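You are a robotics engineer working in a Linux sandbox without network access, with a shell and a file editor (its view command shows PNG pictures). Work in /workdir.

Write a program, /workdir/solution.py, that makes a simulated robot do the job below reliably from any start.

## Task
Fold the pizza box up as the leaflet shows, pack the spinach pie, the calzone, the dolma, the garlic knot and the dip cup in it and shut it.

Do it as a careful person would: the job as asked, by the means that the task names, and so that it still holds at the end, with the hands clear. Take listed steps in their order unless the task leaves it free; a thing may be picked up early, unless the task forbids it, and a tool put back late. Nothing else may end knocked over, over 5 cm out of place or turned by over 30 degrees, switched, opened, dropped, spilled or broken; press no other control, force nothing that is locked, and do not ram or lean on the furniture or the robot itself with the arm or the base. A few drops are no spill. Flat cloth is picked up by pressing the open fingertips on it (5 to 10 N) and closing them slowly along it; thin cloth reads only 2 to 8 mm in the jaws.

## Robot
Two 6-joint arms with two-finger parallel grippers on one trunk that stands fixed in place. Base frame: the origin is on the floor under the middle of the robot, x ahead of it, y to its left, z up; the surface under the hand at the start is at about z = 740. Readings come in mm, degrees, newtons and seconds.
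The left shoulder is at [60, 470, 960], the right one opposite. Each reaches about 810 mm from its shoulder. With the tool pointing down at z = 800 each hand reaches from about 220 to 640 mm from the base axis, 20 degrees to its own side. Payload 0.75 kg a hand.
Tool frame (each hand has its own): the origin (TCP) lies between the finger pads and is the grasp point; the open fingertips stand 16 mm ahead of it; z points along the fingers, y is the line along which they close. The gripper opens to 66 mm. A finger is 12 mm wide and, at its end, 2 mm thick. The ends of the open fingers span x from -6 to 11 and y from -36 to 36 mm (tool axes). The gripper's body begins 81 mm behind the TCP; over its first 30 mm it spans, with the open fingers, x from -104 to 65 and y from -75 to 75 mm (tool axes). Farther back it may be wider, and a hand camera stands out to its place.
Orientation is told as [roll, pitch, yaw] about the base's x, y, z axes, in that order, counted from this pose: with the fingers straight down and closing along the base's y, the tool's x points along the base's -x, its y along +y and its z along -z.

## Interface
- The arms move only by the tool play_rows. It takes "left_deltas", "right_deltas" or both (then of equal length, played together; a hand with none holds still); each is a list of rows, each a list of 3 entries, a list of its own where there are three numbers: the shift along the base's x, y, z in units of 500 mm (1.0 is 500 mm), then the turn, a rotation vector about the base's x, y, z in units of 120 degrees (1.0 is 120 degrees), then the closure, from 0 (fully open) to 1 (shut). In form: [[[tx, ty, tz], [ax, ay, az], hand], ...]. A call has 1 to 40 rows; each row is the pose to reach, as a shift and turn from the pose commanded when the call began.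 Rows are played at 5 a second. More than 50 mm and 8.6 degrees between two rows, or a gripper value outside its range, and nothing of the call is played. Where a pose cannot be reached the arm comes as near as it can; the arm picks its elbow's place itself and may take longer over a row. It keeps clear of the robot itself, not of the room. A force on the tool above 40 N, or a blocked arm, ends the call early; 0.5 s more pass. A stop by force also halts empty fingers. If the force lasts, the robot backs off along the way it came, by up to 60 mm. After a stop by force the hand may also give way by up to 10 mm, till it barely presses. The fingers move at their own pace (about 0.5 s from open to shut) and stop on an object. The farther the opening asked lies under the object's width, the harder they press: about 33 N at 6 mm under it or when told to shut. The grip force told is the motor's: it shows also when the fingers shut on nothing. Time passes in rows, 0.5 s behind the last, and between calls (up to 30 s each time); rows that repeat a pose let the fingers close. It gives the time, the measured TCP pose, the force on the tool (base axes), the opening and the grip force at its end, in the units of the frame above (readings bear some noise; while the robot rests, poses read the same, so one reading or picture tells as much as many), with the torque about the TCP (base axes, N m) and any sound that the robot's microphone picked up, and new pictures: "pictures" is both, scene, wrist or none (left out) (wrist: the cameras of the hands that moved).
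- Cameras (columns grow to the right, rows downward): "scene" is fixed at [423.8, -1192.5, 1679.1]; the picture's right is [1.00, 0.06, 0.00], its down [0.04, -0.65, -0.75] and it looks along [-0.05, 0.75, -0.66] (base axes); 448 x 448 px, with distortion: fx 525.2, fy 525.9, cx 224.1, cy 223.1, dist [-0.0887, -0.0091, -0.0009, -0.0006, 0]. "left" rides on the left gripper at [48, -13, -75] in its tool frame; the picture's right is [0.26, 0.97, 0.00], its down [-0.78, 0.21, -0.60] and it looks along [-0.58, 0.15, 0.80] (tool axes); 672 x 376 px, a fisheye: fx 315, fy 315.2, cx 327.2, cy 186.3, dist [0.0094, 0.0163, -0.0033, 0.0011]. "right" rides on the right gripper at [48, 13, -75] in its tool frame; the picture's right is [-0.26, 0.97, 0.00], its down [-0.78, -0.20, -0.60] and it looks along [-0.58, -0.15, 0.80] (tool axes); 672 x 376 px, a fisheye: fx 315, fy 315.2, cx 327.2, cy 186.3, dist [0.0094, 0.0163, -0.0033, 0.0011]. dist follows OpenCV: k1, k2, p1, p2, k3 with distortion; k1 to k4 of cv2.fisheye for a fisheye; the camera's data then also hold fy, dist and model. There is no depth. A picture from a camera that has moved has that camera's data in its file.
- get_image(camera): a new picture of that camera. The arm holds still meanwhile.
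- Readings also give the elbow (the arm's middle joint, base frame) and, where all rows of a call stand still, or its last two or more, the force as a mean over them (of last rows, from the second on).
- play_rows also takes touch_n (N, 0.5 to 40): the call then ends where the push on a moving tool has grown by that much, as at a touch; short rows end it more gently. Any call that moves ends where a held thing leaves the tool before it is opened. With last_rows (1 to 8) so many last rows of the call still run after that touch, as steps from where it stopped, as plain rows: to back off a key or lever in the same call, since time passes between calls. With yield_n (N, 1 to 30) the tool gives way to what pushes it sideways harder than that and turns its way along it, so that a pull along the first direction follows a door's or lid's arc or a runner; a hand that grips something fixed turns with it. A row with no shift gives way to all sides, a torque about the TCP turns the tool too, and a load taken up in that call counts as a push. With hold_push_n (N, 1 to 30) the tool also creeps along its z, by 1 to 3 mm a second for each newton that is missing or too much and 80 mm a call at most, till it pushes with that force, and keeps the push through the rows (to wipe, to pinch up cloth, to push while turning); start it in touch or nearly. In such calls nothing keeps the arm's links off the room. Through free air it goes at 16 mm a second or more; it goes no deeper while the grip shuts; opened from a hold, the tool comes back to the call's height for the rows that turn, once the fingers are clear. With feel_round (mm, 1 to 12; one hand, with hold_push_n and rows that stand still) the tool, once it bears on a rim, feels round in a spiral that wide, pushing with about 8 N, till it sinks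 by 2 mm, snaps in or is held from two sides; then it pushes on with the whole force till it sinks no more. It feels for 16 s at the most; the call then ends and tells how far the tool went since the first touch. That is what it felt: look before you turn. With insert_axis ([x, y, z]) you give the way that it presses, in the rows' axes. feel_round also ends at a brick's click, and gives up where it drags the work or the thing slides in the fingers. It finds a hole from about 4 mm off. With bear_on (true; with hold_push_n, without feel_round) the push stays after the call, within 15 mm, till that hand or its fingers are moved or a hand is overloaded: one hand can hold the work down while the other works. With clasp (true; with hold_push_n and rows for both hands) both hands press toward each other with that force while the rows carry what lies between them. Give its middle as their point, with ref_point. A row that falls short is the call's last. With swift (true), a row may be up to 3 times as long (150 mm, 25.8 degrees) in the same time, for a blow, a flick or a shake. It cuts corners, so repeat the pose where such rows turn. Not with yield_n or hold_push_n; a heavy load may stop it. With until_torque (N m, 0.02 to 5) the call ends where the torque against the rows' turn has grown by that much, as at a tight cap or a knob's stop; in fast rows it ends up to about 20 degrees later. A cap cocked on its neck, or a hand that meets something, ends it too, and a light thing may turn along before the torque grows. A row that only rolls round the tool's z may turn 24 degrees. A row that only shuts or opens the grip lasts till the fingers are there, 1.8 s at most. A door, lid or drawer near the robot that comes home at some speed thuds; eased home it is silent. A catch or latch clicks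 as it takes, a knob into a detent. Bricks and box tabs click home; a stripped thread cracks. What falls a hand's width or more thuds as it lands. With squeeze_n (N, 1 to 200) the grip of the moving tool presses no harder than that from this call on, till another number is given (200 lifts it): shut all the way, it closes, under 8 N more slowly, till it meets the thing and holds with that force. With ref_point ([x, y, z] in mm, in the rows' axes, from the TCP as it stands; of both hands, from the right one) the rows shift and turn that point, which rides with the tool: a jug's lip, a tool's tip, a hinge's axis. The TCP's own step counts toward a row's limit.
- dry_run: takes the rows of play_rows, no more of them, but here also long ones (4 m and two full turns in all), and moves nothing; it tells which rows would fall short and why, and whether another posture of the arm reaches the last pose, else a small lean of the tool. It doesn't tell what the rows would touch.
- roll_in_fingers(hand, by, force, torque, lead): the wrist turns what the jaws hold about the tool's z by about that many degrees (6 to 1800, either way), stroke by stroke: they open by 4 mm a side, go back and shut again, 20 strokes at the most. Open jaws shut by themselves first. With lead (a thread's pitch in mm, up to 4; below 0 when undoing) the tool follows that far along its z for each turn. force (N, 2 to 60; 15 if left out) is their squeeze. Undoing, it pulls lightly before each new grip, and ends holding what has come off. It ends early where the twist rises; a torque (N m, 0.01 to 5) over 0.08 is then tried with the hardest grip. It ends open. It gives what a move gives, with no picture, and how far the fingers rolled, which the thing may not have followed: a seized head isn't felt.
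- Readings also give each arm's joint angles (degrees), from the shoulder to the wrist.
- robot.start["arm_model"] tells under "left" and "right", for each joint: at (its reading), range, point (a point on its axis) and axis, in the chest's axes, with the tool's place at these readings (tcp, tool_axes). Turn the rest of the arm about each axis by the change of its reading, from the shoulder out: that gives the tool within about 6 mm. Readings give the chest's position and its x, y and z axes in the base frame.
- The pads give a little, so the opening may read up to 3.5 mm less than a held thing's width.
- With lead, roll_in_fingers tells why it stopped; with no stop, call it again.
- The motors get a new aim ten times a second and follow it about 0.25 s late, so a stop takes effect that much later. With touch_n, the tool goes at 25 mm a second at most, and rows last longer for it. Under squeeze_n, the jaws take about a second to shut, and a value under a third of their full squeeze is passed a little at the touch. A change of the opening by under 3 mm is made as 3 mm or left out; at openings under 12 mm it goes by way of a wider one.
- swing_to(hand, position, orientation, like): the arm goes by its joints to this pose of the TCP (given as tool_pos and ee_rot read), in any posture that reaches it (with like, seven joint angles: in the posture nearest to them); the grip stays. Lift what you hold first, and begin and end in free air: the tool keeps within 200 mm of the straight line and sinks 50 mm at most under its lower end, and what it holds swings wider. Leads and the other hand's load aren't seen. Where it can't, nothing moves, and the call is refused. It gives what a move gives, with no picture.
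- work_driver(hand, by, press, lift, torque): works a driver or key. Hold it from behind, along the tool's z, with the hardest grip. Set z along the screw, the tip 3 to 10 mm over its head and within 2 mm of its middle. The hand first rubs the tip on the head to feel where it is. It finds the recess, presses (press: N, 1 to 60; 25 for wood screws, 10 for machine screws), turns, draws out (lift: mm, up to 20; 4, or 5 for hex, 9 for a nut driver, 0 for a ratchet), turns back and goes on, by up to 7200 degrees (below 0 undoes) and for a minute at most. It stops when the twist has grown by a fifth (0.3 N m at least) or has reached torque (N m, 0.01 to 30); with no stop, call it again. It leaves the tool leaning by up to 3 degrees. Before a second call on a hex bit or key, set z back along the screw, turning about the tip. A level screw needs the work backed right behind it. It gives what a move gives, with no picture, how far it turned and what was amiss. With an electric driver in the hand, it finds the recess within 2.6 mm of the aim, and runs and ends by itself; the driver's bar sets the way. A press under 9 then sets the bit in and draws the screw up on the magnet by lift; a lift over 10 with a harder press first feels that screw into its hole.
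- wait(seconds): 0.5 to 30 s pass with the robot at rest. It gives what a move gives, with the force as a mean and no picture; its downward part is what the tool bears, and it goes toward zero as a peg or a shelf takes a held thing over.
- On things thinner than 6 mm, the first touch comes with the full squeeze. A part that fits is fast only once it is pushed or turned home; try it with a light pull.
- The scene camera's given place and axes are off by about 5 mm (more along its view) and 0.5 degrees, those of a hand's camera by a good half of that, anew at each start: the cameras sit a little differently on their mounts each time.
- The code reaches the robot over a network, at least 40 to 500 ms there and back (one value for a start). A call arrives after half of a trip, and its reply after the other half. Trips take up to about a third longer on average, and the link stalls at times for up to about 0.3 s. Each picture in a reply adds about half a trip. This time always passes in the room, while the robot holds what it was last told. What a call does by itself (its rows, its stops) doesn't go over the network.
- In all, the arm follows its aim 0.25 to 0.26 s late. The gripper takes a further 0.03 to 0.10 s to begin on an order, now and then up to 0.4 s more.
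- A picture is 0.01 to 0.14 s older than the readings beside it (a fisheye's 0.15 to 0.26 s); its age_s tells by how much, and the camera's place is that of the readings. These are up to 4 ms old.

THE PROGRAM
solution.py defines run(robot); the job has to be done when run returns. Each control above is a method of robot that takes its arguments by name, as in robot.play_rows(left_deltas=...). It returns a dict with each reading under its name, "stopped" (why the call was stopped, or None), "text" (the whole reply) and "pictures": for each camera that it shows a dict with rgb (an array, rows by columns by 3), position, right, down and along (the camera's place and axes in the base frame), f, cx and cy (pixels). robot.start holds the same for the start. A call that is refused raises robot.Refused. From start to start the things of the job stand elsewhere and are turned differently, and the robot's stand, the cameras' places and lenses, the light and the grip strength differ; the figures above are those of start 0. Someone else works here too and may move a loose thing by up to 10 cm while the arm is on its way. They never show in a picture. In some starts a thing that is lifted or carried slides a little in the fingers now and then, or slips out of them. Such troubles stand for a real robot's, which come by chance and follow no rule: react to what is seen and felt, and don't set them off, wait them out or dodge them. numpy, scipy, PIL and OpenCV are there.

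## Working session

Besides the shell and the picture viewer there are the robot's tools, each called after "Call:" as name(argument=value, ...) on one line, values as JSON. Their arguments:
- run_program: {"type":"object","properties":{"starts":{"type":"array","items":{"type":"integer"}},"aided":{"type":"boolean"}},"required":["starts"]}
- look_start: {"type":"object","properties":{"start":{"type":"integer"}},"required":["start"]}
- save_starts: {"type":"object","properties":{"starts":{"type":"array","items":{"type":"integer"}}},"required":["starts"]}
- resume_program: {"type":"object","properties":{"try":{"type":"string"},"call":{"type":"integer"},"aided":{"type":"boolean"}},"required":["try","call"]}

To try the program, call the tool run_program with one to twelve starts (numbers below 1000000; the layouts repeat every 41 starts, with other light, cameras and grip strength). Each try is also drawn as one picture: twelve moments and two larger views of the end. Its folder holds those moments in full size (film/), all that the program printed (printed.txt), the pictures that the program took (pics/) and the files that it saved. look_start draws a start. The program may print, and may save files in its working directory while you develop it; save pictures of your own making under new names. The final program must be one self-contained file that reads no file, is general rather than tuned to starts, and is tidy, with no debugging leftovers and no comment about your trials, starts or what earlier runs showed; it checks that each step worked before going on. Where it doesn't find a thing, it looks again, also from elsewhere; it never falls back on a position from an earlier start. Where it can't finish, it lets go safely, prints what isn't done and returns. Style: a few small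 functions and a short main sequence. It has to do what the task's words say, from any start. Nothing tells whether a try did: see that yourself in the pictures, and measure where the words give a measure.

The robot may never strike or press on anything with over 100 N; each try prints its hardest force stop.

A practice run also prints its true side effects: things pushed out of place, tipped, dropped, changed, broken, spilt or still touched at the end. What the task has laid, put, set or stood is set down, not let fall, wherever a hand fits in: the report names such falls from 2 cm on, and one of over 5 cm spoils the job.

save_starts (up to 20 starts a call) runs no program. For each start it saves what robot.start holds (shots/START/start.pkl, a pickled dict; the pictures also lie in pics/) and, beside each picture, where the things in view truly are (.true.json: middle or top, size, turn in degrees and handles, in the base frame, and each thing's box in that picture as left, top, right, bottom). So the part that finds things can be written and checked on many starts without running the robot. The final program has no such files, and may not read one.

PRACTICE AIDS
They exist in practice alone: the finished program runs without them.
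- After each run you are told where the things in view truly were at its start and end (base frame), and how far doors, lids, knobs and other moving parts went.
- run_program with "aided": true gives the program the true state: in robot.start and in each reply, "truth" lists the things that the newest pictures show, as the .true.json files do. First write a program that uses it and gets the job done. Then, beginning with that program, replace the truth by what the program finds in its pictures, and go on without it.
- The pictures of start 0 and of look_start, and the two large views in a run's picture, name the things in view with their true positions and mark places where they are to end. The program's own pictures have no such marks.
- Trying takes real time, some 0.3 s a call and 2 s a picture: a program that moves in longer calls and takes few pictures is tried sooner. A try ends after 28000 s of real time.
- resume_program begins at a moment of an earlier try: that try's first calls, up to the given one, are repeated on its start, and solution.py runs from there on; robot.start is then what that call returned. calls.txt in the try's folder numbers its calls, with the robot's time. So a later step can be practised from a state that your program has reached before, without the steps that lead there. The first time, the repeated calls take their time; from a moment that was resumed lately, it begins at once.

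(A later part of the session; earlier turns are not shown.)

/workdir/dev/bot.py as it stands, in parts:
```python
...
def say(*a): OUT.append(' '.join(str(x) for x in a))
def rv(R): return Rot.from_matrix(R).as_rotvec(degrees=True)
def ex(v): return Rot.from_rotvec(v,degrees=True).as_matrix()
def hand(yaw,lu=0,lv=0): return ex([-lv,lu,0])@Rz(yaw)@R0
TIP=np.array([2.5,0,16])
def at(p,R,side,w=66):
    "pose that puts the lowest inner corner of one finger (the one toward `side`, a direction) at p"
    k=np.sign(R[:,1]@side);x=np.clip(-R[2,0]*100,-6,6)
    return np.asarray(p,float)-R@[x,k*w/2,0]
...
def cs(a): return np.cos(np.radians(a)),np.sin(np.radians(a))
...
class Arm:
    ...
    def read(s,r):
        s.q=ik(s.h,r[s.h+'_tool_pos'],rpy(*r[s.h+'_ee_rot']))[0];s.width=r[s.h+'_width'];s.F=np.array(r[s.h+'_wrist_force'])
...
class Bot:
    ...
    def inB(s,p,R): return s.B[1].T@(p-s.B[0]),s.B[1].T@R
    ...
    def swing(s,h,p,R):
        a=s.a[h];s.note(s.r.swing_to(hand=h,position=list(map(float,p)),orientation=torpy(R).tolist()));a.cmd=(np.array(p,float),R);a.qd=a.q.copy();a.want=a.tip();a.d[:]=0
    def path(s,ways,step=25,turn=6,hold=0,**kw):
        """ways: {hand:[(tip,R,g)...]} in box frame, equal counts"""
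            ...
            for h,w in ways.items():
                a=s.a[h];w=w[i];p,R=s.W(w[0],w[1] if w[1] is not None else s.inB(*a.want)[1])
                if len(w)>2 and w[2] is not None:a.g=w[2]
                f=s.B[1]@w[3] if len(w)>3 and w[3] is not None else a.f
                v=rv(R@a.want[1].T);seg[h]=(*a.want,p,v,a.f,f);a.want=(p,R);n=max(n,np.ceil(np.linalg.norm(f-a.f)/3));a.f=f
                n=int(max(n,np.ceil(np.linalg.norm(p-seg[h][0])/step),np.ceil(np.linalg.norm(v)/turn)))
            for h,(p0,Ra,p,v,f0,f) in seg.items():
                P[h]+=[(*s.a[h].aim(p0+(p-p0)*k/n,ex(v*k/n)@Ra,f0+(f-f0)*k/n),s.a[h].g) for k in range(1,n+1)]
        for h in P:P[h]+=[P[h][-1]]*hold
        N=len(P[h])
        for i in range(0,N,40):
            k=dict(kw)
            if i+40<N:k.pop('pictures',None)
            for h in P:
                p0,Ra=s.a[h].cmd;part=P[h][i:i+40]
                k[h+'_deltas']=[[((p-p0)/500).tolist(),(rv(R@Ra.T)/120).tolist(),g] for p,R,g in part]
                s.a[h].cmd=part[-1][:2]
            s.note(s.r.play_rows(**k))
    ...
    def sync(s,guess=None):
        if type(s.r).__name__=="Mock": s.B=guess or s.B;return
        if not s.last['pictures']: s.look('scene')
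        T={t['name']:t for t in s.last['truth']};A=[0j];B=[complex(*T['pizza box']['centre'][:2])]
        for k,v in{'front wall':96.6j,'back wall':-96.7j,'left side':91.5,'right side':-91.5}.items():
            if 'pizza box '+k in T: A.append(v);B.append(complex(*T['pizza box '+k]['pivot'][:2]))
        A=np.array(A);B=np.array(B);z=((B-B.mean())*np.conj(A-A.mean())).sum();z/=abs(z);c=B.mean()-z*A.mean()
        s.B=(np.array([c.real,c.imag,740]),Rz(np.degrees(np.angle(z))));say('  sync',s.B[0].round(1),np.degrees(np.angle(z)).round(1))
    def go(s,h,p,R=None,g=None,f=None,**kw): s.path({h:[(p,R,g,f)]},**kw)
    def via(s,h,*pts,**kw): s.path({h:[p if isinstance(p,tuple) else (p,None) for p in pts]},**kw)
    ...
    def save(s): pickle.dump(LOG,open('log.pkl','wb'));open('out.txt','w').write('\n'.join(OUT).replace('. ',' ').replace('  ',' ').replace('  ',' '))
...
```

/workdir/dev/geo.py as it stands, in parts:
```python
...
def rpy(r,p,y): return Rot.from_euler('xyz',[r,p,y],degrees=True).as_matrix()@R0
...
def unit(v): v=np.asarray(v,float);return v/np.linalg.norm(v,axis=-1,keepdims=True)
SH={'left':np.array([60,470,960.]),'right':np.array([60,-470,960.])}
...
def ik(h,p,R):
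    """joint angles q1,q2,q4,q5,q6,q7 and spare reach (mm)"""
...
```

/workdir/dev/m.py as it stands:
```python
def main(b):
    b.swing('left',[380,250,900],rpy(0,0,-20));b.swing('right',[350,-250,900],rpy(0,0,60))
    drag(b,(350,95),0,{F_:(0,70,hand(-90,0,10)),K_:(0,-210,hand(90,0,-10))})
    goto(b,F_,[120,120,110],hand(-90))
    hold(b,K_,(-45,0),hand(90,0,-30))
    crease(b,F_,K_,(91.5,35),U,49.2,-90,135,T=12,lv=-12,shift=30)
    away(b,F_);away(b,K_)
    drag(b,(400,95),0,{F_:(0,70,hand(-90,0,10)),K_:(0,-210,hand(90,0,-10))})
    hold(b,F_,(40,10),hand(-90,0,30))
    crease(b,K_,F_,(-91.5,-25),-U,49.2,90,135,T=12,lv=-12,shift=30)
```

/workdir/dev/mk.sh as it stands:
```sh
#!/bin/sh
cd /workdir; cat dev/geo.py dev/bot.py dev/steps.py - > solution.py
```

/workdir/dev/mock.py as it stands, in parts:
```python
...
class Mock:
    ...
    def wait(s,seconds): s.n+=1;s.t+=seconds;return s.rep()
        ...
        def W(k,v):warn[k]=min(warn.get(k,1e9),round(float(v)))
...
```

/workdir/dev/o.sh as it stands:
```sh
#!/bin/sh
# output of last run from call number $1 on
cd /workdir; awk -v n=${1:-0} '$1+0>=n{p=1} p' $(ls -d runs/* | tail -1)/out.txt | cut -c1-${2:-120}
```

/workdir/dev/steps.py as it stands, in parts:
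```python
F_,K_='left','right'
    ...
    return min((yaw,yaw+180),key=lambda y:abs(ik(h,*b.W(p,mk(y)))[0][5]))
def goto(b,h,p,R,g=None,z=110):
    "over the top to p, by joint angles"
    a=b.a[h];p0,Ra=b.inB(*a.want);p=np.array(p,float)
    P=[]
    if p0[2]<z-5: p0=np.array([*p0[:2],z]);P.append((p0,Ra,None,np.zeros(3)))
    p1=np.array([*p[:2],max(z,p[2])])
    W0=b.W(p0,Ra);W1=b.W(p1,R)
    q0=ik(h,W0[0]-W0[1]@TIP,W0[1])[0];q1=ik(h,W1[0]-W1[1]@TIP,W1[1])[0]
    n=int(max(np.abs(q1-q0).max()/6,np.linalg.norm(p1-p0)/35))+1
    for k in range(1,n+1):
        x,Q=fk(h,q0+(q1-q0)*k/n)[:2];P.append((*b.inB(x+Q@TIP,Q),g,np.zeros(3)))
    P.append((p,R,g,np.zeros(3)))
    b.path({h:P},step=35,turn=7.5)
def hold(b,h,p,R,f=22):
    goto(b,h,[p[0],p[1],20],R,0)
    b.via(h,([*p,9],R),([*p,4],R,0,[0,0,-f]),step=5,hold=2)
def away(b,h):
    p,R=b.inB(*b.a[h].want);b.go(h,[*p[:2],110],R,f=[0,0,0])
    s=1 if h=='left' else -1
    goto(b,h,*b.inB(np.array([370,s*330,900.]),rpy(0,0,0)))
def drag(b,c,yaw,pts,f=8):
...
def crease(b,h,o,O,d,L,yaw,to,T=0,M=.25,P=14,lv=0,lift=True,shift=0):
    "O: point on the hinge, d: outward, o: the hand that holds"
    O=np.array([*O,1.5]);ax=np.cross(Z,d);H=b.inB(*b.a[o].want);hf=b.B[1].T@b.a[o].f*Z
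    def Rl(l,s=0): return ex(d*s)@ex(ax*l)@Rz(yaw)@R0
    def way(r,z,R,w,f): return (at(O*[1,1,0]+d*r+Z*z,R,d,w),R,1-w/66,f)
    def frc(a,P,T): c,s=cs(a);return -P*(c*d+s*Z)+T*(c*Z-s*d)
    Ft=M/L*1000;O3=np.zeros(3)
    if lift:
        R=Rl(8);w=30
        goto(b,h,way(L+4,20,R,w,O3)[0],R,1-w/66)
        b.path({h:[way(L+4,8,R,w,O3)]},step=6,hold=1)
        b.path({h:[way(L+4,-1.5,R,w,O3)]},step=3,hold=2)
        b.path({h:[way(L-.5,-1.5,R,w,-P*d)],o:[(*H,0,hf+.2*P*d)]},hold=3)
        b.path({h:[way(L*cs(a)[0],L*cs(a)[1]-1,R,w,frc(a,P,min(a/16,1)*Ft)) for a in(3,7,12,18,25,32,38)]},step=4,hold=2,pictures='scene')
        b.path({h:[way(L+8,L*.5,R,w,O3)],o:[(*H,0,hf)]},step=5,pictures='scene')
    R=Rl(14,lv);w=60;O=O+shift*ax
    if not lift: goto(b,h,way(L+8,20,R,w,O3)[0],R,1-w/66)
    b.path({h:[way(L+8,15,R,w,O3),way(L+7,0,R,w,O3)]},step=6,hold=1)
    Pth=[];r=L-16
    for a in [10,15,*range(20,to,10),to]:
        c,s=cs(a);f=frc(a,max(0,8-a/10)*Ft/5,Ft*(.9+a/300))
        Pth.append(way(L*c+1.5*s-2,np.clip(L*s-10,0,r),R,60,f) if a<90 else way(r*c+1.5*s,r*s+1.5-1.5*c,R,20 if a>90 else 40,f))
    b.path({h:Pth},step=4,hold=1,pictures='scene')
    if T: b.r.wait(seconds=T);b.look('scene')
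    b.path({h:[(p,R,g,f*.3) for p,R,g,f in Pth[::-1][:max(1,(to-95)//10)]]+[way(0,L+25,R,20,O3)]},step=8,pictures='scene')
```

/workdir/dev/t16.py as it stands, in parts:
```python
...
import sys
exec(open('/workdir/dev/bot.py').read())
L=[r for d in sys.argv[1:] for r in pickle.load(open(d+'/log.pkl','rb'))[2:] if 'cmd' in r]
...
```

```bash
cd /workdir; dev/o.sh 7
```

```text
7 l [-60 167 4.] e [-2.5 0.9 0.6] F [ 4 -4 5.] w 66.0 
7 r [ -24 -111 4.] e [ 5.3 -5.3 -0.8] F [-1 -9 10.] w 66.0 
8 l [-60 167 29.] e [-1.7 2.1 -1.5] F [-0 -1 -4.] w 66.0 
8 r [ -24 -111 29.] e [-1.8 1.8 -0.7] F [-0 1 -3.] w 66.0 
  (376, 72, 742, 178, 0)
9 l [120 120 110.] e [0.1 1.1 1 ] F [-6 4 -0.] w 66.0 
10 r [-45 0 20.] e [-2.1 1.9 -0.9] F [0 0 2.] w 66.0 
11 r [-45 0 4.] e [-1.1 -0.1 -0.9] F [-1 -5 29.] w 66.0 
12 l [130 35 22.] e [ 0.7 1.3 -0.6] F [-1 0 2.] w 29.9 
13 l [130 35 10.] e [ 0.6 1.4 -1.4] F [ 2 -1 2.] w 29.9 
14 l [130 35 1.] e [0 1.9 4.1] F [-7 6 9.] w 29.2 
15 l [125 35 1.] e [-13.9 -10.1 4.9] F [10 -3 4.] w 30.4 
15 r [-45 0 4.] e [-1 0.3 -0.9] F [-3 -1 29.] w 66.0 
16 l [115 35 31.] e [-37.7 -20.8 -14.2] F [ 8 -7 -3.] w 29.9 
  (376, 73, 741, 178, 0)
17 l [134 35 27.] e [ 0 2.2 -0.7] F [-8 6 1.] w 29.9 
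17 r [-45 0 4.] e [-1 -0 -0.8] F [-3 -4 24.] w 66.0 
  (376, 73, 741, 178, 0)
18 l [119 61 8.] e [1.7 1.8 2.6] F [-6 4 9.] w 59.3 
19 l [59 60 30.] e [-13.6 -2.8 -8.9] F [ 7 -5 -3.] w 20.0 
  (376, 73, 741, 178, 0)
  (376, 73, 741, 178, 0)
21 l [82 60 78.] e [ 0.5 1.5 -2.1] F [ 1 -0 -4.] w 20.0 
  (376, 73, 741, 178, 0)
22 l [ 82 60 110.] e [ 0.8 0.7 -1.7] F [ 2 -1 -3.] w 20.0 
23 l [ 10 245 160.] e [ 0.2 -0.5 0.1] F [ 5 -2 -2.] w 20.0 
24 r [-45 0 110.] e [ 0.1 1.3 -1.4] F [ 3 4 -3.] w 66.0 
25 r [ 10 -415 160.] e [1.8 0.5 1.6] F [ 6 2 -1.] w 66.0 
26 l [ 0 70 20.] e [ 1 -0.5 -0.6] F [ 1 -1 2.] w 66.0 
27 l [ 0 70 4.] e [-0.2 1.7 0.4] F [-1 3 17.] w 65.8 
28 r [ 0 -210 20.] e [-0.9 -1.4 1.9] F [1 1 2.] w 66.0 
29 r [ 0 -210 4.] e [-1.5 -2.5 -0.9] F [-1 -2 17.] w 65.5 
30 l [40 70 4.] e [-1.1 1 0.1] F [-9 4 16.] w 65.1 
30 r [ 40 -210 4.] e [ 0.1 -1.4 -1.2] F [-7 -4 10.] w 65.5 
31 l [40 70 29.] e [-0.5 0.3 2 ] F [-1 0 -3.] w 66.0 
31 r [ 40 -210 29.] e [1.6 0.5 1.5] F [ 2 2 -2.] w 66.0 
  (410, 62, 742, 179, 0)
32 l [40 10 20.] e [-1 0.6 -1.6] F [-2 0 1.] w 66.0 
33 l [40 10 4.] e [-0.7 1.2 1.8] F [-7 7 31.] w 65.8 
34 r [-130 -25 22.] e [-3.7 -0.7 -5.1] F [-1 -4 1.] w 29.9 
35 r [-130 -25 10.] e [-3.8 -0.3 -3.6] F [-1 -4 2.] w 29.9 
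36 r [-130 -25 1.] e [-2.3 0.1 -0.6] F [1 0 2.] w 29.9 
37 r [-125 -25 1.] e [13.6 -4.1 0.7] F [-12 -6 1.] w 31.5 
37 l [40 10 4.] e [-0.3 0.8 1.8] F [ 2 3 28.] w 65.8 
38 r [-115 -25 31.] e [ 58.9 -28 -0.4] F [ 0 0 -4.] w 29.9 
  (412, 61, 741, 179, 0)
39 r [-134 -25 27.] e [-0.2 -0.2 -2.5] F [ 4 10 -3.] w 29.9 
39 l [40 10 4.] e [0.3 0.6 1.8] F [-5 3 28.] w 65.8 
  (412, 61, 741, 179, 0)
40 r [-119 -51 8.] e [-1 -1.9 -0.9] F [-2 -4 3.] w 60.0 
41 r [-59 -50 30.] e [ 15.9 -11.9 -4.2] F [-4 -6 2.] w 20.0 
  (412, 61, 741, 179, 0)
  (412, 61, 741, 179, 0)
43 r [-82 -50 78.] e [-1.7 -2.4 -4 ] F [-0 1 -4.] w 20.0 
  (412, 61, 741, 179, 0)
```

```bash
cd /workdir; sed -i 's/if hasattr(s.r,"mock"):/if type(s.r).__name__=="Mock":/' dev/bot.py; grep -n Mock dev/bot.py; sed -i 's/(360,85),0/(350,95),0/; s/(400,85),0/(400,95),0/' dev/m.py; dev/mk.sh < dev/m.py; python3 dev/mock.py | tail -1
```

```text
85:        if type(s.r).__name__=="Mock": s.B=guess or s.B;return
[] 45 calls 112 s
```

Call:
run_program(starts=[0], aided=true)

```text
start 0: the program ran to its end; ended at 30 s after 11 calls; force stops 0; side effects: side box is still touched; picture: runs/027_start0/film.png
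truly, at the start (base frame, mm): pizza box middle [398.0, -18.0, 741.0], turned 173.0 degrees; spinach pie middle [447.0, 289.0, 751.0], turned -113.0 degrees; pizza box inside top [398.0, -20.0, 743.0], turned 173.0 degrees; calzone middle [420.0, 380.0, 751.0], turned -29.0 degrees; dolma middle [316.0, -420.0, 750.0], turned 179.0 degrees; garlic knot middle [314.0, -585.0, 751.0], turned -111.0 degrees; dip cup middle [571.0, 173.0, 752.0], turned -172.0 degrees; pizza box right front ear middle [299.0, 118.0, 741.0], turned to -0.0 degrees (shut 90.0, open 0.0); pizza box front wall middle [414.0, 102.0, 741.0], turned to -0.0 degrees (shut 90.0, open 0.0); pizza box wall top middle [417.0, 130.0, 741.0], turned to -0.0 degrees (shut 90.0, open 0.0); pizza box inner wall middle [421.0, 157.0, 741.0], turned to 0.0 degrees (shut 90.0, open 0.0); pizza box right side middle [283.0, -3.0, 741.0], turned to 0.0 degrees (shut 90.0, open 0.0); pizza box left front ear middle [529.0, 88.0, 741.0], turned to -0.0 degrees (shut 90.0, open 0.0); pizza box left side middle [513.0, -33.0, 741.0], turned to 0.0 degrees (shut 90.0, open 0.0); pizza box right back ear middle [267.0, -123.0, 741.0], turned to 0.0 degrees (shut 90.0, open 0.0); pizza box back wall middle [382.0, -138.0, 741.0], turned to -0.0 degrees (shut 90.0, open 0.0)
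truly, at the end (base frame, mm): pizza box middle [368.0, 83.0, 741.0], turned 178.0 degrees; spinach pie middle [448.0, 299.0, 751.0], turned -128.0 degrees; pizza box inside top [368.0, 81.0, 743.0], turned 178.0 degrees; calzone middle [420.0, 380.0, 751.0], turned -29.0 degrees; dolma middle [316.0, -420.0, 750.0], turned 179.0 degrees; garlic knot middle [314.0, -585.0, 751.0], turned -111.0 degrees; dip cup middle [571.0, 173.0, 752.0], turned -172.0 degrees; pizza box right side middle [252.0, 87.0, 742.0], turned to 0.1 degrees (shut 90.0, open 0.0); pizza box back wall middle [363.0, -39.0, 741.0], turned to 0.1 degrees (shut 90.0, open 0.0); pizza box left front ear middle [488.0, 201.0, 742.0], turned to 0.0 degrees (shut 90.0, open 0.0); pizza box right back ear middle [247.0, -34.0, 742.0], turned to 0.1 degrees (shut 90.0, open 0.0); pizza box front wall middle [372.0, 204.0, 742.0], turned to 0.2 degrees (shut 90.0, open 0.0); pizza box right front ear middle [256.0, 209.0, 742.0], turned to 0.0 degrees (shut 90.0, open 0.0); pizza box wall top middle [373.0, 232.0, 742.0], turned to 0.0 degrees (shut 90.0, open 0.0); pizza box left side middle [484.0, 78.0, 741.0], turned to 0.0 degrees (shut 90.0, open 0.0); pizza box inner wall middle [374.0, 259.0, 742.0], turned to 0.0 degrees (shut 90.0, open 0.0)
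truly, parts that move: pizza box right front ear turns from 90 (shut) to 0 (open) degrees: -0 at the start, -0 to -0 on the way, 0 at the end; pizza box front wall turns from 90 (shut) to 0 (open) degrees: -0 at the start, -0 to 0.2 on the way, 0.2 at the end; pizza box wall top turns from 90 (shut) to 0 (open) degrees: -0 at the start, -0 to -0 on the way, 0 at the end; pizza box inner wall turns from 90 (shut) to 0 (open) degrees: 0 at the start, 0 to 0 on the way, 0 at the end; pizza box right side turns from 90 (shut) to 0 (open) degrees: 0 at the start, 0 to 0.1 on the way, 0.1 at the end; pizza box left front ear turns from 90 (shut) to 0 (open) degrees: -0 at the start, -0 to -0 on the way, 0 at the end; pizza box left side turns from 90 (shut) to 0 (open) degrees: 0 at the start, 0 to 0 on the way, 0 at the end; pizza box right back ear turns from 90 (shut) to 0 (open) degrees: 0 at the start, 0 to 0.1 on the way, 0.1 at the end
```

```bash
cd /workdir; dev/o.sh 8
```

```text
8 l [-71 175 29.] e [-1.4 2.4 -1.9] F [-1 -1 -5.] w 66.0 
8 r [ -35 -102 29.] e [-1.3 1.7 -0.2] F [ 0 0 -3.] w 66.0 
  (367, 82, 742, 178, 0)
 sync [367.4 82.2 740 ] -2.0
9 l [120 120 110.] e [0.7 1.6 0.1] F [-7 4 0.] w 66.0 
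10 r [-45 0 20.] e [-0.5 0.9 -1 ] F [-0 0 2.] w 66.0 
11 r [-45 0 4.] e [-0.1 -0.2 -0.8] F [-2 -5 30.] w 66.0 
BAD POSE left [498.33 112.75 850 ] [ 38.67 60.24 28.67 2.09 97.11 -54.93] 7.899035131741584
```

```bash
cd /workdir; python3 - <<'E'
s=open('/workdir/dev/steps.py').read()
s=s.replace('''def goto(''','''def comfy(b,h,p,R,spare=14):
    "R, leaned toward the shoulder as far as the reach asks"
    w,Q=b.W(p,R);ax=unit(np.cross(Z,SH[h]-w))
    for a in range(0,60):
        if ik(h,w-ex(ax*a)@Q@TIP,ex(ax*a)@Q)[1]>spare: break
    return b.B[1].T@ex(ax*a)@Q
def goto(''')
s=s.replace("P.append((p0,Ra,None,np.zeros(3)))","Ra=comfy(b,h,p0,Ra);P.append((p0,Ra,None,np.zeros(3)))").replace("W1=b.W(p1,R)","W1=b.W(p1,comfy(b,h,p1,R))")
s=s.replace("b.go(h,[*p[:2],110],R,f=[0,0,0])","b.go(h,[*p[:2],110],comfy(b,h,[*p[:2],110],R),f=[0,0,0])").replace("g=None,z=110","g=None,z=85")
open('/workdir/dev/steps.py','w').write(s)
E
sed -i 's/(350,95),0/(335,105),0/' dev/m.py; dev/mk.sh < dev/m.py; python3 dev/mock.py | tail -1
```

```text
[] 45 calls 110 s
```

Call:
run_program(starts=[0], aided=true)

```text
start 0: the program ran to its end; ended at 147 s after 45 calls; force stops 0; side effects: side box is still touched; picture: runs/028_start0/film.png
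truly, at the start (base frame, mm): pizza box middle [398.0, -18.0, 741.0], turned 173.0 degrees; spinach pie middle [447.0, 289.0, 751.0], turned -113.0 degrees; pizza box inside top [398.0, -20.0, 743.0], turned 173.0 degrees; calzone middle [420.0, 380.0, 751.0], turned -29.0 degrees; dolma middle [316.0, -420.0, 750.0], turned 179.0 degrees; garlic knot middle [314.0, -585.0, 751.0], turned -111.0 degrees; dip cup middle [571.0, 173.0, 752.0], turned -172.0 degrees; pizza box right front ear middle [299.0, 118.0, 741.0], turned to -0.0 degrees (shut 90.0, open 0.0); pizza box front wall middle [414.0, 102.0, 741.0], turned to -0.0 degrees (shut 90.0, open 0.0); pizza box wall top middle [417.0, 130.0, 741.0], turned to -0.0 degrees (shut 90.0, open 0.0); pizza box inner wall middle [421.0, 157.0, 741.0], turned to 0.0 degrees (shut 90.0, open 0.0); pizza box right side middle [283.0, -3.0, 741.0], turned to 0.0 degrees (shut 90.0, open 0.0); pizza box left front ear middle [529.0, 88.0, 741.0], turned to -0.0 degrees (shut 90.0, open 0.0); pizza box left side middle [513.0, -33.0, 741.0], turned to 0.0 degrees (shut 90.0, open 0.0); pizza box right back ear middle [267.0, -123.0, 741.0], turned to 0.0 degrees (shut 90.0, open 0.0); pizza box back wall middle [382.0, -138.0, 741.0], turned to -0.0 degrees (shut 90.0, open 0.0)
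truly, at the end (base frame, mm): pizza box middle [390.0, 86.0, 741.0], turned -178.0 degrees; spinach pie middle [447.0, 309.0, 751.0], turned -136.0 degrees; pizza box inside top [390.0, 84.0, 743.0], turned -178.0 degrees; calzone middle [420.0, 380.0, 751.0], turned -29.0 degrees; dolma middle [316.0, -420.0, 750.0], turned 179.0 degrees; garlic knot middle [314.0, -585.0, 751.0], turned -111.0 degrees; dip cup middle [571.0, 173.0, 752.0], turned -172.0 degrees; pizza box left side middle [486.0, 89.0, 766.0], turned to 79.4 degrees (shut 90.0, open 0.0); pizza box right side middle [274.0, 82.0, 742.0], turned to 0.0 degrees (shut 90.0, open 0.0); pizza box front wall middle [386.0, 207.0, 742.0], turned to 0.1 degrees (shut 90.0, open 0.0); pizza box right back ear middle [278.0, -38.0, 742.0], turned to 0.1 degrees (shut 90.0, open 0.0); pizza box left front ear middle [482.0, 212.0, 766.0], turned to -0.5 degrees (shut 90.0, open 0.0); pizza box wall top middle [385.0, 235.0, 742.0], turned to 0.0 degrees (shut 90.0, open 0.0); pizza box back wall middle [394.0, -35.0, 741.0], turned to 0.1 degrees (shut 90.0, open 0.0); pizza box left back ear middle [490.0, -31.0, 765.0], turned to -0.5 degrees (shut 90.0, open 0.0); pizza box inner wall middle [384.0, 263.0, 742.0], turned to -0.0 degrees (shut 90.0, open 0.0)
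truly, parts that move: pizza box right front ear turns from 90 (shut) to 0 (open) degrees: -0 at the start, -0 to -0 on the way, 0 at the end; pizza box front wall turns from 90 (shut) to 0 (open) degrees: -0 at the start, -0 to 0.2 on the way, 0.1 at the end; pizza box wall top turns from 90 (shut) to 0 (open) degrees: -0 at the start, -0 to -0 on the way, 0 at the end; pizza box inner wall turns from 90 (shut) to 0 (open) degrees: 0 at the start, 0 to 0 on the way, -0 at the end; pizza box right side turns from 90 (shut) to 0 (open) degrees: 0 at the start, 0 to 0.2 on the way, 0 at the end; pizza box left front ear turns from 90 (shut) to 0 (open) degrees: -0 at the start, -0.5 to -0 on the way, -0.5 at the end; pizza box left side turns from 90 (shut) to 0 (open) degrees: 0 at the start, 0 to 134.4 on the way, 79.4 at the end; pizza box right back ear turns from 90 (shut) to 0 (open) degrees: 0 at the start, 0 to 0.1 on the way, 0.1 at the end
```

```bash
cd /workdir; dev/o.sh 11
```

```text
11 r [-45 -0 4.] e [-0.4 -1.2 -1 ] F [-2 -8 30.] w 66.0 
12 l [130 35 22.] e [1 1.3 0.1] F [ 0 -1 2.] w 29.9 
13 l [130 35 10.] e [ 0.5 1.7 -2.1] F [-1 1 2.] w 29.9 
14 l [130 35 1.] e [0.6 1.4 1.6] F [-4 4 6.] w 29.9 
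15 l [125 35 1.] e [-1 -0.1 1.8] F [22 -6 -2.] w 32.2 
15 r [-45 -0 4.] e [-0.6 -0.1 -1 ] F [-5 -5 30.] w 66.0 
16 l [115 35 31.] e [-1.5 5.4 -3.9] F [21 -3 -1.] w 32.0 
  (354, 94, 741, 179, 0) ls=30
17 l [134 35 27.] e [-0.5 2.1 -0.4] F [-9 8 1.] w 29.9 
17 r [-45 -0 4.] e [-3.7 0.5 -0.8] F [-3 -6 27.] w 66.0 
  (354, 94, 741, 179, 0) ls=10
18 l [119 61 8.] e [0.8 2 0.6] F [-4 3 7.] w 59.8 
19 l [59 60 30.] e [-5.2 -3.3 0.4] F [ 8 -4 4.] w 20.2 
  (354, 95, 741, 179, 0) ls=134
  (354, 95, 741, 179, 0) ls=134
21 l [82 60 78.] e [ 0.1 0.1 -1.9] F [ 1 0 -3.] w 20.0 
  (354, 95, 741, 179, 0) ls=80
22 l [ 82 60 110.] e [ 0.3 -0.4 -2.4] F [ 2 -1 -3.] w 20.0 
23 l [ 2 240 160.] e [ 0.2 -1 -0.1] F [ 5 -2 -1.] w 20.0 
24 r [-45 -0 110.] e [-0.9 0.7 -2.6] F [-0 1 -3.] w 66.0 
25 r [ 33 -420 160.] e [0.1 0.6 2 ] F [ 5 2 -1.] w 66.0 
26 l [ 0 70 20.] e [ 0.7 0.1 -1.5] F [-1 1 1.] w 66.0 
27 l [ 0 70 4.] e [0.2 1.2 0.5] F [-0 0 16.] w 65.8 
28 r [ -0 -210 20.] e [-1.4 -1.8 1.4] F [1 1 1.] w 66.0 
29 r [ -0 -210 4.] e [-2.6 -3.8 -0.6] F [-3 -5 17.] w 65.3 
30 l [40 76 4.] e [-3 -0.5 0.1] F [-9 4 15.] w 64.9 
30 r [ 53 -203 4.] e [-0.4 -1.7 -1.3] F [-8 -5 10.] w 65.3 
31 l [40 76 29.] e [-0.1 0.6 2 ] F [ 0 -1 -3.] w 66.0 
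31 r [ 53 -203 29.] e [2.4 0.9 2.3] F [ 1 2 -3.] w 66.0 
  (388, 87, 742, -178, 0) ls=80
 sync [388.4 87.4 740 ] 2.1
32 l [40 10 20.] e [-1.3 -0.1 0.9] F [ 1 -1 2.] w 66.0 
33 l [40 10 4.] e [-1.8 0.7 1.8] F [-4 6 31.] w 65.8 
34 r [-130 -25 22.] e [-4.7 -1.3 -2.8] F [-0 0 1.] w 29.9 
35 r [-130 -25 10.] e [-4.2 -0.2 1.1] F [ -5 -11 9.] w 29.9 
36 r [-130 -25 1.] e [-3.9 2.9 10.6] F [ -4 -11 17.] w 29.9 
37 r [-125 -25 1.] e [ 58.1 -24.6 4.4] F [-4 -7 2.] w 29.9 
37 l [40 10 4.] e [-1.8 0.5 1.9] F [-2 5 30.] w 65.8 
38 r [-115 -25 31.] e [ 57.8 -27.5 1.7] F [-0 -1 -2.] w 29.9 
  (389, 87, 741, -178, 0) ls=79
39 r [-134 -25 27.] e [-1.1 0.1 -2.6] F [ 4 11 -3.] w 29.9 
39 l [40 10 4.] e [-1.6 0.5 1.9] F [-5 5 29.] w 65.8 
  (389, 87, 741, -178, 0) ls=79
40 r [-119 -51 8.] e [ 0.8 -1.6 0 ] F [-2 -3 3.] w 60.0 
41 r [-59 -50 30.] e [ 15.5 -12.8 -4.2] F [-4 -6 3.] w 20.0 
  (389, 86, 741, -178, 0) ls=79
  (390, 86, 741, -178, 0) ls=79
43 r [-82 -50 78.] e [-2.2 -2.3 -4.3] F [ 1 1 -4.] w 20.0 
  (390, 86, 741, -178, 0) ls=79
```

```bash
cd /workdir; python3 - <<'E'
s=open('/workdir/dev/steps.py').read()
s=s.replace("R=Rl(8);w=30","R=Rl(8);w=58").replace("R=Rl(14,lv);w=60","R=Rl(11,lv);w=60")
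s+='''def ear(b,h,su,sv,yaw,to=140,r=40):
    O=np.array([su*98,sv*93.3,28]);pt=lambda a:O+r*np.array([-su*cs(a)[1],sv*cs(a)[0],0])
    R=comfy(b,h,pt(-35)+60*Z,hand(yaw,0,sv*8),25)
    goto(b,h,pt(-35),R,1)
    b.path({h:[(pt(a),R,1,1.5*np.array([-su*cs(a)[0],-sv*cs(a)[1],0])) for a in[*range(-20,to,15),to]]},hold=2,pictures='scene')
    b.r.wait(seconds=4)
    b.via(h,(pt(to-20),R,1,0*Z),pt(to-45),pt(to-45)+55*Z,pictures='scene')
def curl(a,b,r):
    "point r along the inner wall's outer face, with the front wall at a and the two upper creases at b"
    d=lambda x:np.array([0,*cs(x)])
    return np.array([0,96.6,1.5])+48.9*d(a)+6.8*d(a+b)+r*d(a+2*b)+1.5*d(a+2*b-90),d(a+2*b),d(a+2*b+90)
def front(b,h,o,yaw=0):
    H=b.inB(*b.a[o].want);hf=b.B[1].T@b.a[o].f*Z;O3=0*Z
    R=hand(yaw,0,8);w=58
    way=lambda p,R,w,f,s=V:(at(p,R,s,w),R,1-w/66,f)
    goto(b,h,at([0,203,20],R,V,w),R,1-w/66)
    b.path({h:[way([0,203,8],R,w,O3)]},step=6,hold=1)
    b.path({h:[way([0,203,-1.5],R,w,O3)]},step=3,hold=2)
    b.path({h:[way([0,197.5,-1.5],R,w,-9*V)]},hold=3)
    for A in((2,4,7,10),(14,18,22),(26,30)):
        b.path({h:[way(curl(a,a*.42,45.7)[0]-Z*(1+a*.15),R,w,-9*curl(a*.7,a*.3,0)[1]+min(a/15,1)*2.2*Z) for a in A]},step=4,hold=1,pictures='scene')
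    b.path({h:[way([0,210,45],R,w,O3)]},step=6,pictures='scene')
    R=hand(yaw,0,32)
    b.via(h,([0,212,25],R,1),([0,210,3],R,1),step=8)
    def push(a,c,r,l,w,f,dz=0):
        p,d,n=curl(a,c,r);R=hand(yaw,0,l);return way(p+[0,2 if a+2*c<170 else 0,-dz],R,w,f*n,-V)
    b.path({h:[push(a,c,46,32,0,2.5,12) for a,c in((10,1),(18,4),(28,8),(40,12))]},step=6,pictures='scene')
    b.path({h:[push(a,c,34,30,w,4) for a,c,w in((55,18,20),(70,24,40),(85,30,60),(92,37,62))]},step=6,pictures='scene')
    b.path({h:[push(90,c,34,l,w,5) for c,l,w in((45,28,52),(52,24,46),(60,18,40))]},step=4,pictures='both')
    b.path({h:[push(90,c,34,l,w,3) for c,l,w in((68,12,32),(76,6,23),(83,2,16))]},step=4,pictures='both')
    b.go(h,[0,93.2,15],hand(yaw),1,O3,hold=5,pictures='both');say(b.last['text'][-300:])
    b.go(h,[0,93.2,15],hand(yaw),.5,O3,hold=3,pictures='both')
    b.go(h,[0,93.2,90],hand(yaw),.5,O3,hold=3,pictures='both')
'''
open('/workdir/dev/steps.py','w').write(s)
E
cat > dev/m.py <<'E'
def main(b):
    b.swing('left',[380,250,900],rpy(0,0,-20));b.swing('right',[350,-250,900],rpy(0,0,60))
    drag(b,(335,105),0,{F_:(0,70,hand(-90,0,10)),K_:(0,-210,hand(90,0,-10))})
    goto(b,F_,[120,120,110],hand(-90))
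    hold(b,K_,(-45,0),hand(90,0,-30))
    crease(b,F_,K_,(91.5,35),U,49.2,-90,135,T=12,lv=-12,shift=30)
    away(b,F_);away(b,K_)
    drag(b,(412,70),-4,{F_:(0,70,hand(-90,0,10)),K_:(0,-210,hand(90,0,-10))})
    goto(b,F_,[-120,120,110],hand(-90))
    hold(b,K_,(40,0),hand(90,0,-30))
    crease(b,F_,K_,(-91.5,35),-U,49.2,-90,135,T=12,lv=12,shift=-30)
    away(b,F_)
    hold(b,K_,(0,-30),hand(90,0,-25),15);b.sync()
    ear(b,F_,-1,1,-90);ear(b,F_,1,1,-90)
    front(b,F_,K_,0)
E
dev/mk.sh < dev/m.py; python3 dev/mock.py
```

```text
call 11 {'low body right': 14}
call 15 {'low body right': 14, 'hands': 4}
call 16 {'hands': 2}
call 17 {'hands': 4, 'low body right': 14}
call 25 {'low body right': 44}
call 35 {'low body right': 10}
call 39 {'low body right': 9}
call 41 {'low body right': 9}
call 49 {'low body right': 40, 'STEP right': 11}
call 50 {'low body right': 32}
call 56 {'hands': 2}
call 58 {'hands': 2}
call 67 {'low body left': 46}
call 68 {'low body left': 57}
call 71 {'hands': 6}
call 72 {'hands': 1}
call 73 {'hands': 1}
call 74 {'hands': 14}
[] 74 calls 168 s
```

```bash
cd /workdir; python3 - <<'E'
s=open('/workdir/dev/bot.py').read()
s=s.replace('''        for h in P:P[h]+=[P[h][-1]]*hold
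''','''        Q={h:[(*s.a[h].cmd,0)] for h in P}
        for i in range(len(P[h])):
            D={h:(*Q[h][-1][:2],P[h][i][0]-Q[h][-1][0],rv(P[h][i][1]@Q[h][-1][1].T)) for h in P}
            n=1+int(max(max(np.linalg.norm(d[2])/48,np.linalg.norm(d[3])/8.4) for d in D.values()))
            for h,(p,R,dp,dr) in D.items(): Q[h]+=[(p+dp*k/n,ex(dr*k/n)@R,P[h][i][2]) for k in range(1,n+1)]
        P={h:q[1:]+[q[-1]]*hold for h,q in Q.items()}
''')
open('/workdir/dev/bot.py','w').write(s)
E
sed -i 's/(0,-30),hand(90,0,-25),15/(0,-65),hand(90,0,-28),15/' dev/m.py; dev/mk.sh < dev/m.py; python3 dev/mock.py | tail -8
```

```text
call 39 {'low body right': 9}
call 41 {'low body right': 9}
call 49 {'low body right': 40}
call 50 {'low body right': 29}
call 56 {'hands': 8}
call 67 {'low body left': 46}
call 68 {'low body left': 57}
[] 74 calls 169 s
```

Call:
run_program(starts=[0], aided=true)

```text
start 0: the program ran to its end; ended at 234 s after 75 calls; force stops 1, the hardest at 40 N; side effects: side box is still touched; picture: runs/029_start0/film.png
truly, at the start (base frame, mm): pizza box middle [398.0, -18.0, 741.0], turned 173.0 degrees; spinach pie middle [447.0, 289.0, 751.0], turned -113.0 degrees; pizza box inside top [398.0, -20.0, 743.0], turned 173.0 degrees; calzone middle [420.0, 380.0, 751.0], turned -29.0 degrees; dolma middle [316.0, -420.0, 750.0], turned 179.0 degrees; garlic knot middle [314.0, -585.0, 751.0], turned -111.0 degrees; dip cup middle [571.0, 173.0, 752.0], turned -172.0 degrees; pizza box right front ear middle [299.0, 118.0, 741.0], turned to -0.0 degrees (shut 90.0, open 0.0); pizza box front wall middle [414.0, 102.0, 741.0], turned to -0.0 degrees (shut 90.0, open 0.0); pizza box wall top middle [417.0, 130.0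, 741.0], turned to -0.0 degrees (shut 90.0, open 0.0); pizza box inner wall middle [421.0, 157.0, 741.0], turned to 0.0 degrees (shut 90.0, open 0.0); pizza box right side middle [283.0, -3.0, 741.0], turned to 0.0 degrees (shut 90.0, open 0.0); pizza box left front ear middle [529.0, 88.0, 741.0], turned to -0.0 degrees (shut 90.0, open 0.0); pizza box left side middle [513.0, -33.0, 741.0], turned to 0.0 degrees (shut 90.0, open 0.0); pizza box right back ear middle [267.0, -123.0, 741.0], turned to 0.0 degrees (shut 90.0, open 0.0); pizza box back wall middle [382.0, -138.0, 741.0], turned to -0.0 degrees (shut 90.0, open 0.0)
truly, at the end (base frame, mm): pizza box middle [403.0, 55.0, 741.0], turned 177.0 degrees; spinach pie middle [447.0, 309.0, 751.0], turned -136.0 degrees; pizza box inside top [403.0, 53.0, 743.0], turned 177.0 degrees; calzone middle [420.0, 380.0, 751.0], turned -29.0 degrees; dolma middle [316.0, -420.0, 750.0], turned 179.0 degrees; garlic knot middle [314.0, -585.0, 751.0], turned -111.0 degrees; dip cup middle [571.0, 173.0, 752.0], turned -172.0 degrees; pizza box inner wall middle [409.0, 173.0, 812.0], turned to 8.3 degrees (shut 90.0, open 0.0); pizza box back wall middle [398.0, -66.0, 742.0], turned to 0.0 degrees (shut 90.0, open 0.0); pizza box wall top middle [409.0, 179.0, 785.0], turned to 41.0 degrees (shut 90.0, open 0.0); pizza box front wall middle [408.0, 166.0, 762.0], turned to 54.3 degrees (shut 90.0, open 0.0); pizza box right front ear middle [339.0, 152.0, 772.0], turned to 87.7 degrees (shut 90.0, open 0.0); pizza box left front ear middle [475.0, 144.0, 771.0], turned to 90.7 degrees (shut 90.0, open 0.0); pizza box right side middle [306.0, 59.0, 765.0], turned to 76.0 degrees (shut 90.0, open 0.0); pizza box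 right back ear middle [301.0, -62.0, 765.0], turned to 0.2 degrees (shut 90.0, open 0.0); pizza box left side middle [499.0, 50.0, 766.0], turned to 79.7 degrees (shut 90.0, open 0.0)
truly, parts that move: pizza box right front ear turns from 90 (shut) to 0 (open) degrees: -0 at the start, -0 to 150.2 on the way, 87.7 at the end; pizza box front wall turns from 90 (shut) to 0 (open) degrees: -0 at the start, -0 to 96.5 on the way, 54.3 at the end; pizza box wall top turns from 90 (shut) to 0 (open) degrees: -0 at the start, -0 to 78.4 on the way, 41 at the end; pizza box inner wall turns from 90 (shut) to 0 (open) degrees: 0 at the start, -0.1 to 21.7 on the way, 8.3 at the end; pizza box right side turns from 90 (shut) to 0 (open) degrees: 0 at the start, 0 to 128.2 on the way, 76 at the end; pizza box left front ear turns from 90 (shut) to 0 (open) degrees: -0 at the start, -0.1 to 155.1 on the way, 90.7 at the end; pizza box left side turns from 90 (shut) to 0 (open) degrees: 0 at the start, 0 to 134 on the way, 79.7 at the end; pizza box right back ear turns from 90 (shut) to 0 (open) degrees: 0 at the start, 0 to 0.2 on the way, 0.2 at the end
```

```bash
cd /workdir; dev/o.sh 32
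```

```text
32 l [-120 120 110.] e [ 2.7 -1.2 -0.9] F [ 3 -3 -2.] w 66.0 
33 r [40 -0 20.] e [-1.8 -1.2 0.6] F [-1 -2 2.] w 66.0 
34 r [40 -0 4.] e [-0.2 -0.6 -1.6] F [-2 -5 28.] w 66.0 
35 l [-116 35 24.] e [-0.6 -2.2 0.2] F [ 1 -0 2.] w 58.0 
36 l [-116 35 12.] e [-1.5 -0.3 -0.4] F [-0 -3 1.] w 58.0 
37 l [-116 35 3.] e [-2 0.2 2.6] F [-3 5 12.] w 58.0 
38 l [-111 35 3.] e [3.4 1.7 2.6] F [-15 7 6.] w 59.8 
38 r [40 -0 4.] e [ 0.5 -0.7 -1.7] F [ 5 -1 26.] w 66.0 
39 l [-102 35 33.] e [ 3 5.2 -4.6] F [-11 0 -4.] w 59.6 
  (401, 71, 741, 178, 0) ls=79 rs=30
40 l [-120 35 29.] e [ 1.6 -0.5 -0.1] F [ 3 -5 -2.] w 58.0 
40 r [40 -0 4.] e [ 3.1 -0.5 -1.4] F [ 2 2 24.] w 65.8 
  (401, 71, 741, 178, 0) ls=79 rs=10
41 l [-118 60 7.] e [-1.3 -0.8 1.3] F [-4 5 13.] w 61.2 
42 l [-59 60 29.] e [ 2.6 -1.1 2.2] F [-5 1 8.] w 20.0 
  (402, 71, 741, 177, 0) ls=79 rs=126
  (402, 71, 741, 177, 0) ls=79 rs=128
44 l [-82 60 77.] e [1 0.1 0.3] F [ 2 -4 -4.] w 19.8 
  (402, 71, 741, 177, 0) ls=79 rs=76
45 l [-82 60 110.] e [-0.7 -0.1 -0.7] F [ 1 -1 -3.] w 19.8 
46 l [-33 260 160.] e [ 0.1 -2 -0.8] F [ 5 -2 -1.] w 19.8 
47 r [ 0 -65 20.] e [-0.5 -1.8 1.3] F [-0 1 2.] w 66.0 
48 r [ 0 -65 4.] e [ 0.1 -3.2 -0.3] F [-6 -9 22.] w 65.8 
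  (394, 60, 741, 178, 0) llw=1 ls=79 rs=76
 sync [393.8 60.4 740 ] -2.3
50 l [-121 126 28.] e [-1.5 0.4 -0.2] F [ 1 -1 2.] w 0.0 
51 l [-72 63 28.] e [-1.8 -0.6 -0.3] F [-3 5 2.] w 0.0 
  (394, 61, 741, 178, 0) ls=79 rfe=150 rs=70
52 l [-58 90 83.] e [ 1.1 -0.4 0 ] F [ 0 0 -3.] w 0.0 
  (394, 61, 741, 178, 0) ls=79 rfe=88 rs=69
53 l [121 126 28.] e [ 0 1.9 -2.9] F [-4 2 1.] w 0.0 
54 l [72 63 28.] e [2.7 0.6 0.3] F [-6 5 1.] w 0.0 
  (394, 61, 741, 178, 0) lfe=155 ls=75 rs=69 wt=1
55 l [58 90 83.] e [ 1.8 -0 0.2] F [ 0 -1 -3.] w 0.0 
  (394, 61, 741, 178, 0) lfe=91 ls=73 rs=69 wt=1
56 l [ 0 174 24.] e [-0.6 0.5 1 ] F [ 1 -1 2.] w 58.0 
57 l [ 0 174 12.] e [-1.1 1 0.3] F [0 0 2.] w 58.0 
58 l [ 0 174 3.] e [-1.1 0.9 2.1] F [-5 3 12.] w 58.2 
59 l [ 0 169 3.] e [-0.3 -1 2.2] F [-9 12 8.] w 59.3 
60 l [ 0 166 26.] e [-0.4 -0.5 -1.8] F [-2 9 -4.] w 59.1 
  (395, 61, 741, 178, 0) fw=6 iw=5 lfe=91 ls=73 rfe=88 wt=5
61 l [ -0 155 52.] e [-0.5 -0.2 -1.3] F [-1 8 -2.] w 59.1 
  (395, 61, 741, 178, 0) fw=13 iw=14 lfe=91 ls=73 rfe=88 wt=16
62 l [ 0 143 66.] e [-1.3 -4 -0.6] F [ 2 4 -2.] w 58.7 
  (395, 61, 741, 178, 0) fw=17 iw=14 lfe=91 ls=73 rfe=88 wt=34
63 l [ -0 181 49.] e [ 1.9 -0.4 1.2] F [ 5 -3 -2.] w 58.0 
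  (395, 61, 741, 178, 0) fw=1 lfe=91 ls=73 rfe=88 wt=13
64 l [ -0 210 3.] e [-0.4 0.2 0.2] F [-2 1 5.] w 0.0 
65 l [ 0 162 67.] e [-0.3 1.1 -1.6] F [-1 3 -4.] w 0.0 
  (395, 61, 741, 178, 0) fw=23 iw=11 lfe=91 ls=73 rfe=88 wt=34
66 l [ 0 87 50.] e [-2 -0.7 1.8] F [-3 3 10.] w 61.0 
  (395, 61, 741, 178, 0) fw=96 iw=13 lfe=115 ls=74 rfe=116 wt=46
67 l [-0 76 53.] e [0 0 0.] F [1 1 3.] w 39.6 stopped in row 7 (left hand): the force on the tool passed its limit at 40
  (396, 61, 741, 178, 0) fw=96 iw=22 lfe=121 ls=77 rfe=122 wt=51
68 l [ 0 88 18.] e [ 8.8 -18.4 37.5] F [-11 5 32.] w 16.1 
  (403, 55, 741, 177, 0) fw=96 iw=17 lfe=130 rfe=131 rs=77 wt=58
69 l [ 0 93 15.] e [ 9 -26.5 40 ] F [-8 0 31.] w 0.0 
  (403, 55, 741, 177, 0) fw=95 iw=14 lfe=132 rfe=133 rs=81 wt=66
gles: [45.2, 48.3, 0.0, 77.8, 35.6, 40.6, -64.3]
right_elbow: [245.9, -283.0, 1115.0]
left joints allow a turn about the tool's z of: [210.0, -130.0]
chest position: [-0.3, -0.2, 960.0]
chest axes: [[1.0, 0.0, 0.0005], [0.0, 1.0, 0.0002], [-0.0005, -0.0002, 1.0]]
stops so far: 1, the hardest at 40 N
70 l [ 0 93 15.] e [ 8.9 -27.9 39.5] F [-4 -1 32.] w 31.1 
  (403, 54, 741, 177, 0) fw=89 iw=8 lfe=129 ls=83 rfe=130 rs=83 wt=78
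71 l [ 0 93 90.] e [ 5.1 -0.4 7.2] F [ 0 -1 -4.] w 32.9 
  (403, 55, 741, 177, 0) fw=54 iw=8 lfe=91 ls=80 rfe=88 rs=76 wt=41
```

```bash
cd /workdir; ls runs/029_start0/pics/*.png | tail -14 | tr '\n' ' '; python3 - <<'E'
import glob
from PIL import Image
fs=sorted(glob.glob('/workdir/runs/029_start0/pics/*_scene.png'))[-6:]
W=Image.new('RGB',(1260,840))
for i,f in enumerate(fs): W.paste(Image.open(f).crop((160,110,300,250)).resize((420,420),Image.BICUBIC),(420*(i%3),420*(i//3)))
W.save('/workdir/dev/v.png')
E
```

```text
runs/029_start0/pics/080_scene.png runs/029_start0/pics/081_scene.png runs/029_start0/pics/083_scene.png runs/029_start0/pics/084_scene.png runs/029_start0/pics/085_left.png runs/029_start0/pics/085_scene.png runs/029_start0/pics/086_left.png runs/029_start0/pics/086_scene.png runs/029_start0/pics/087_left.png runs/029_start0/pics/087_scene.png runs/029_start0/pics/088_left.png runs/029_start0/pics/088_scene.png runs/029_start0/pics/089_left.png runs/029_start0/pics/089_scene.png 
```

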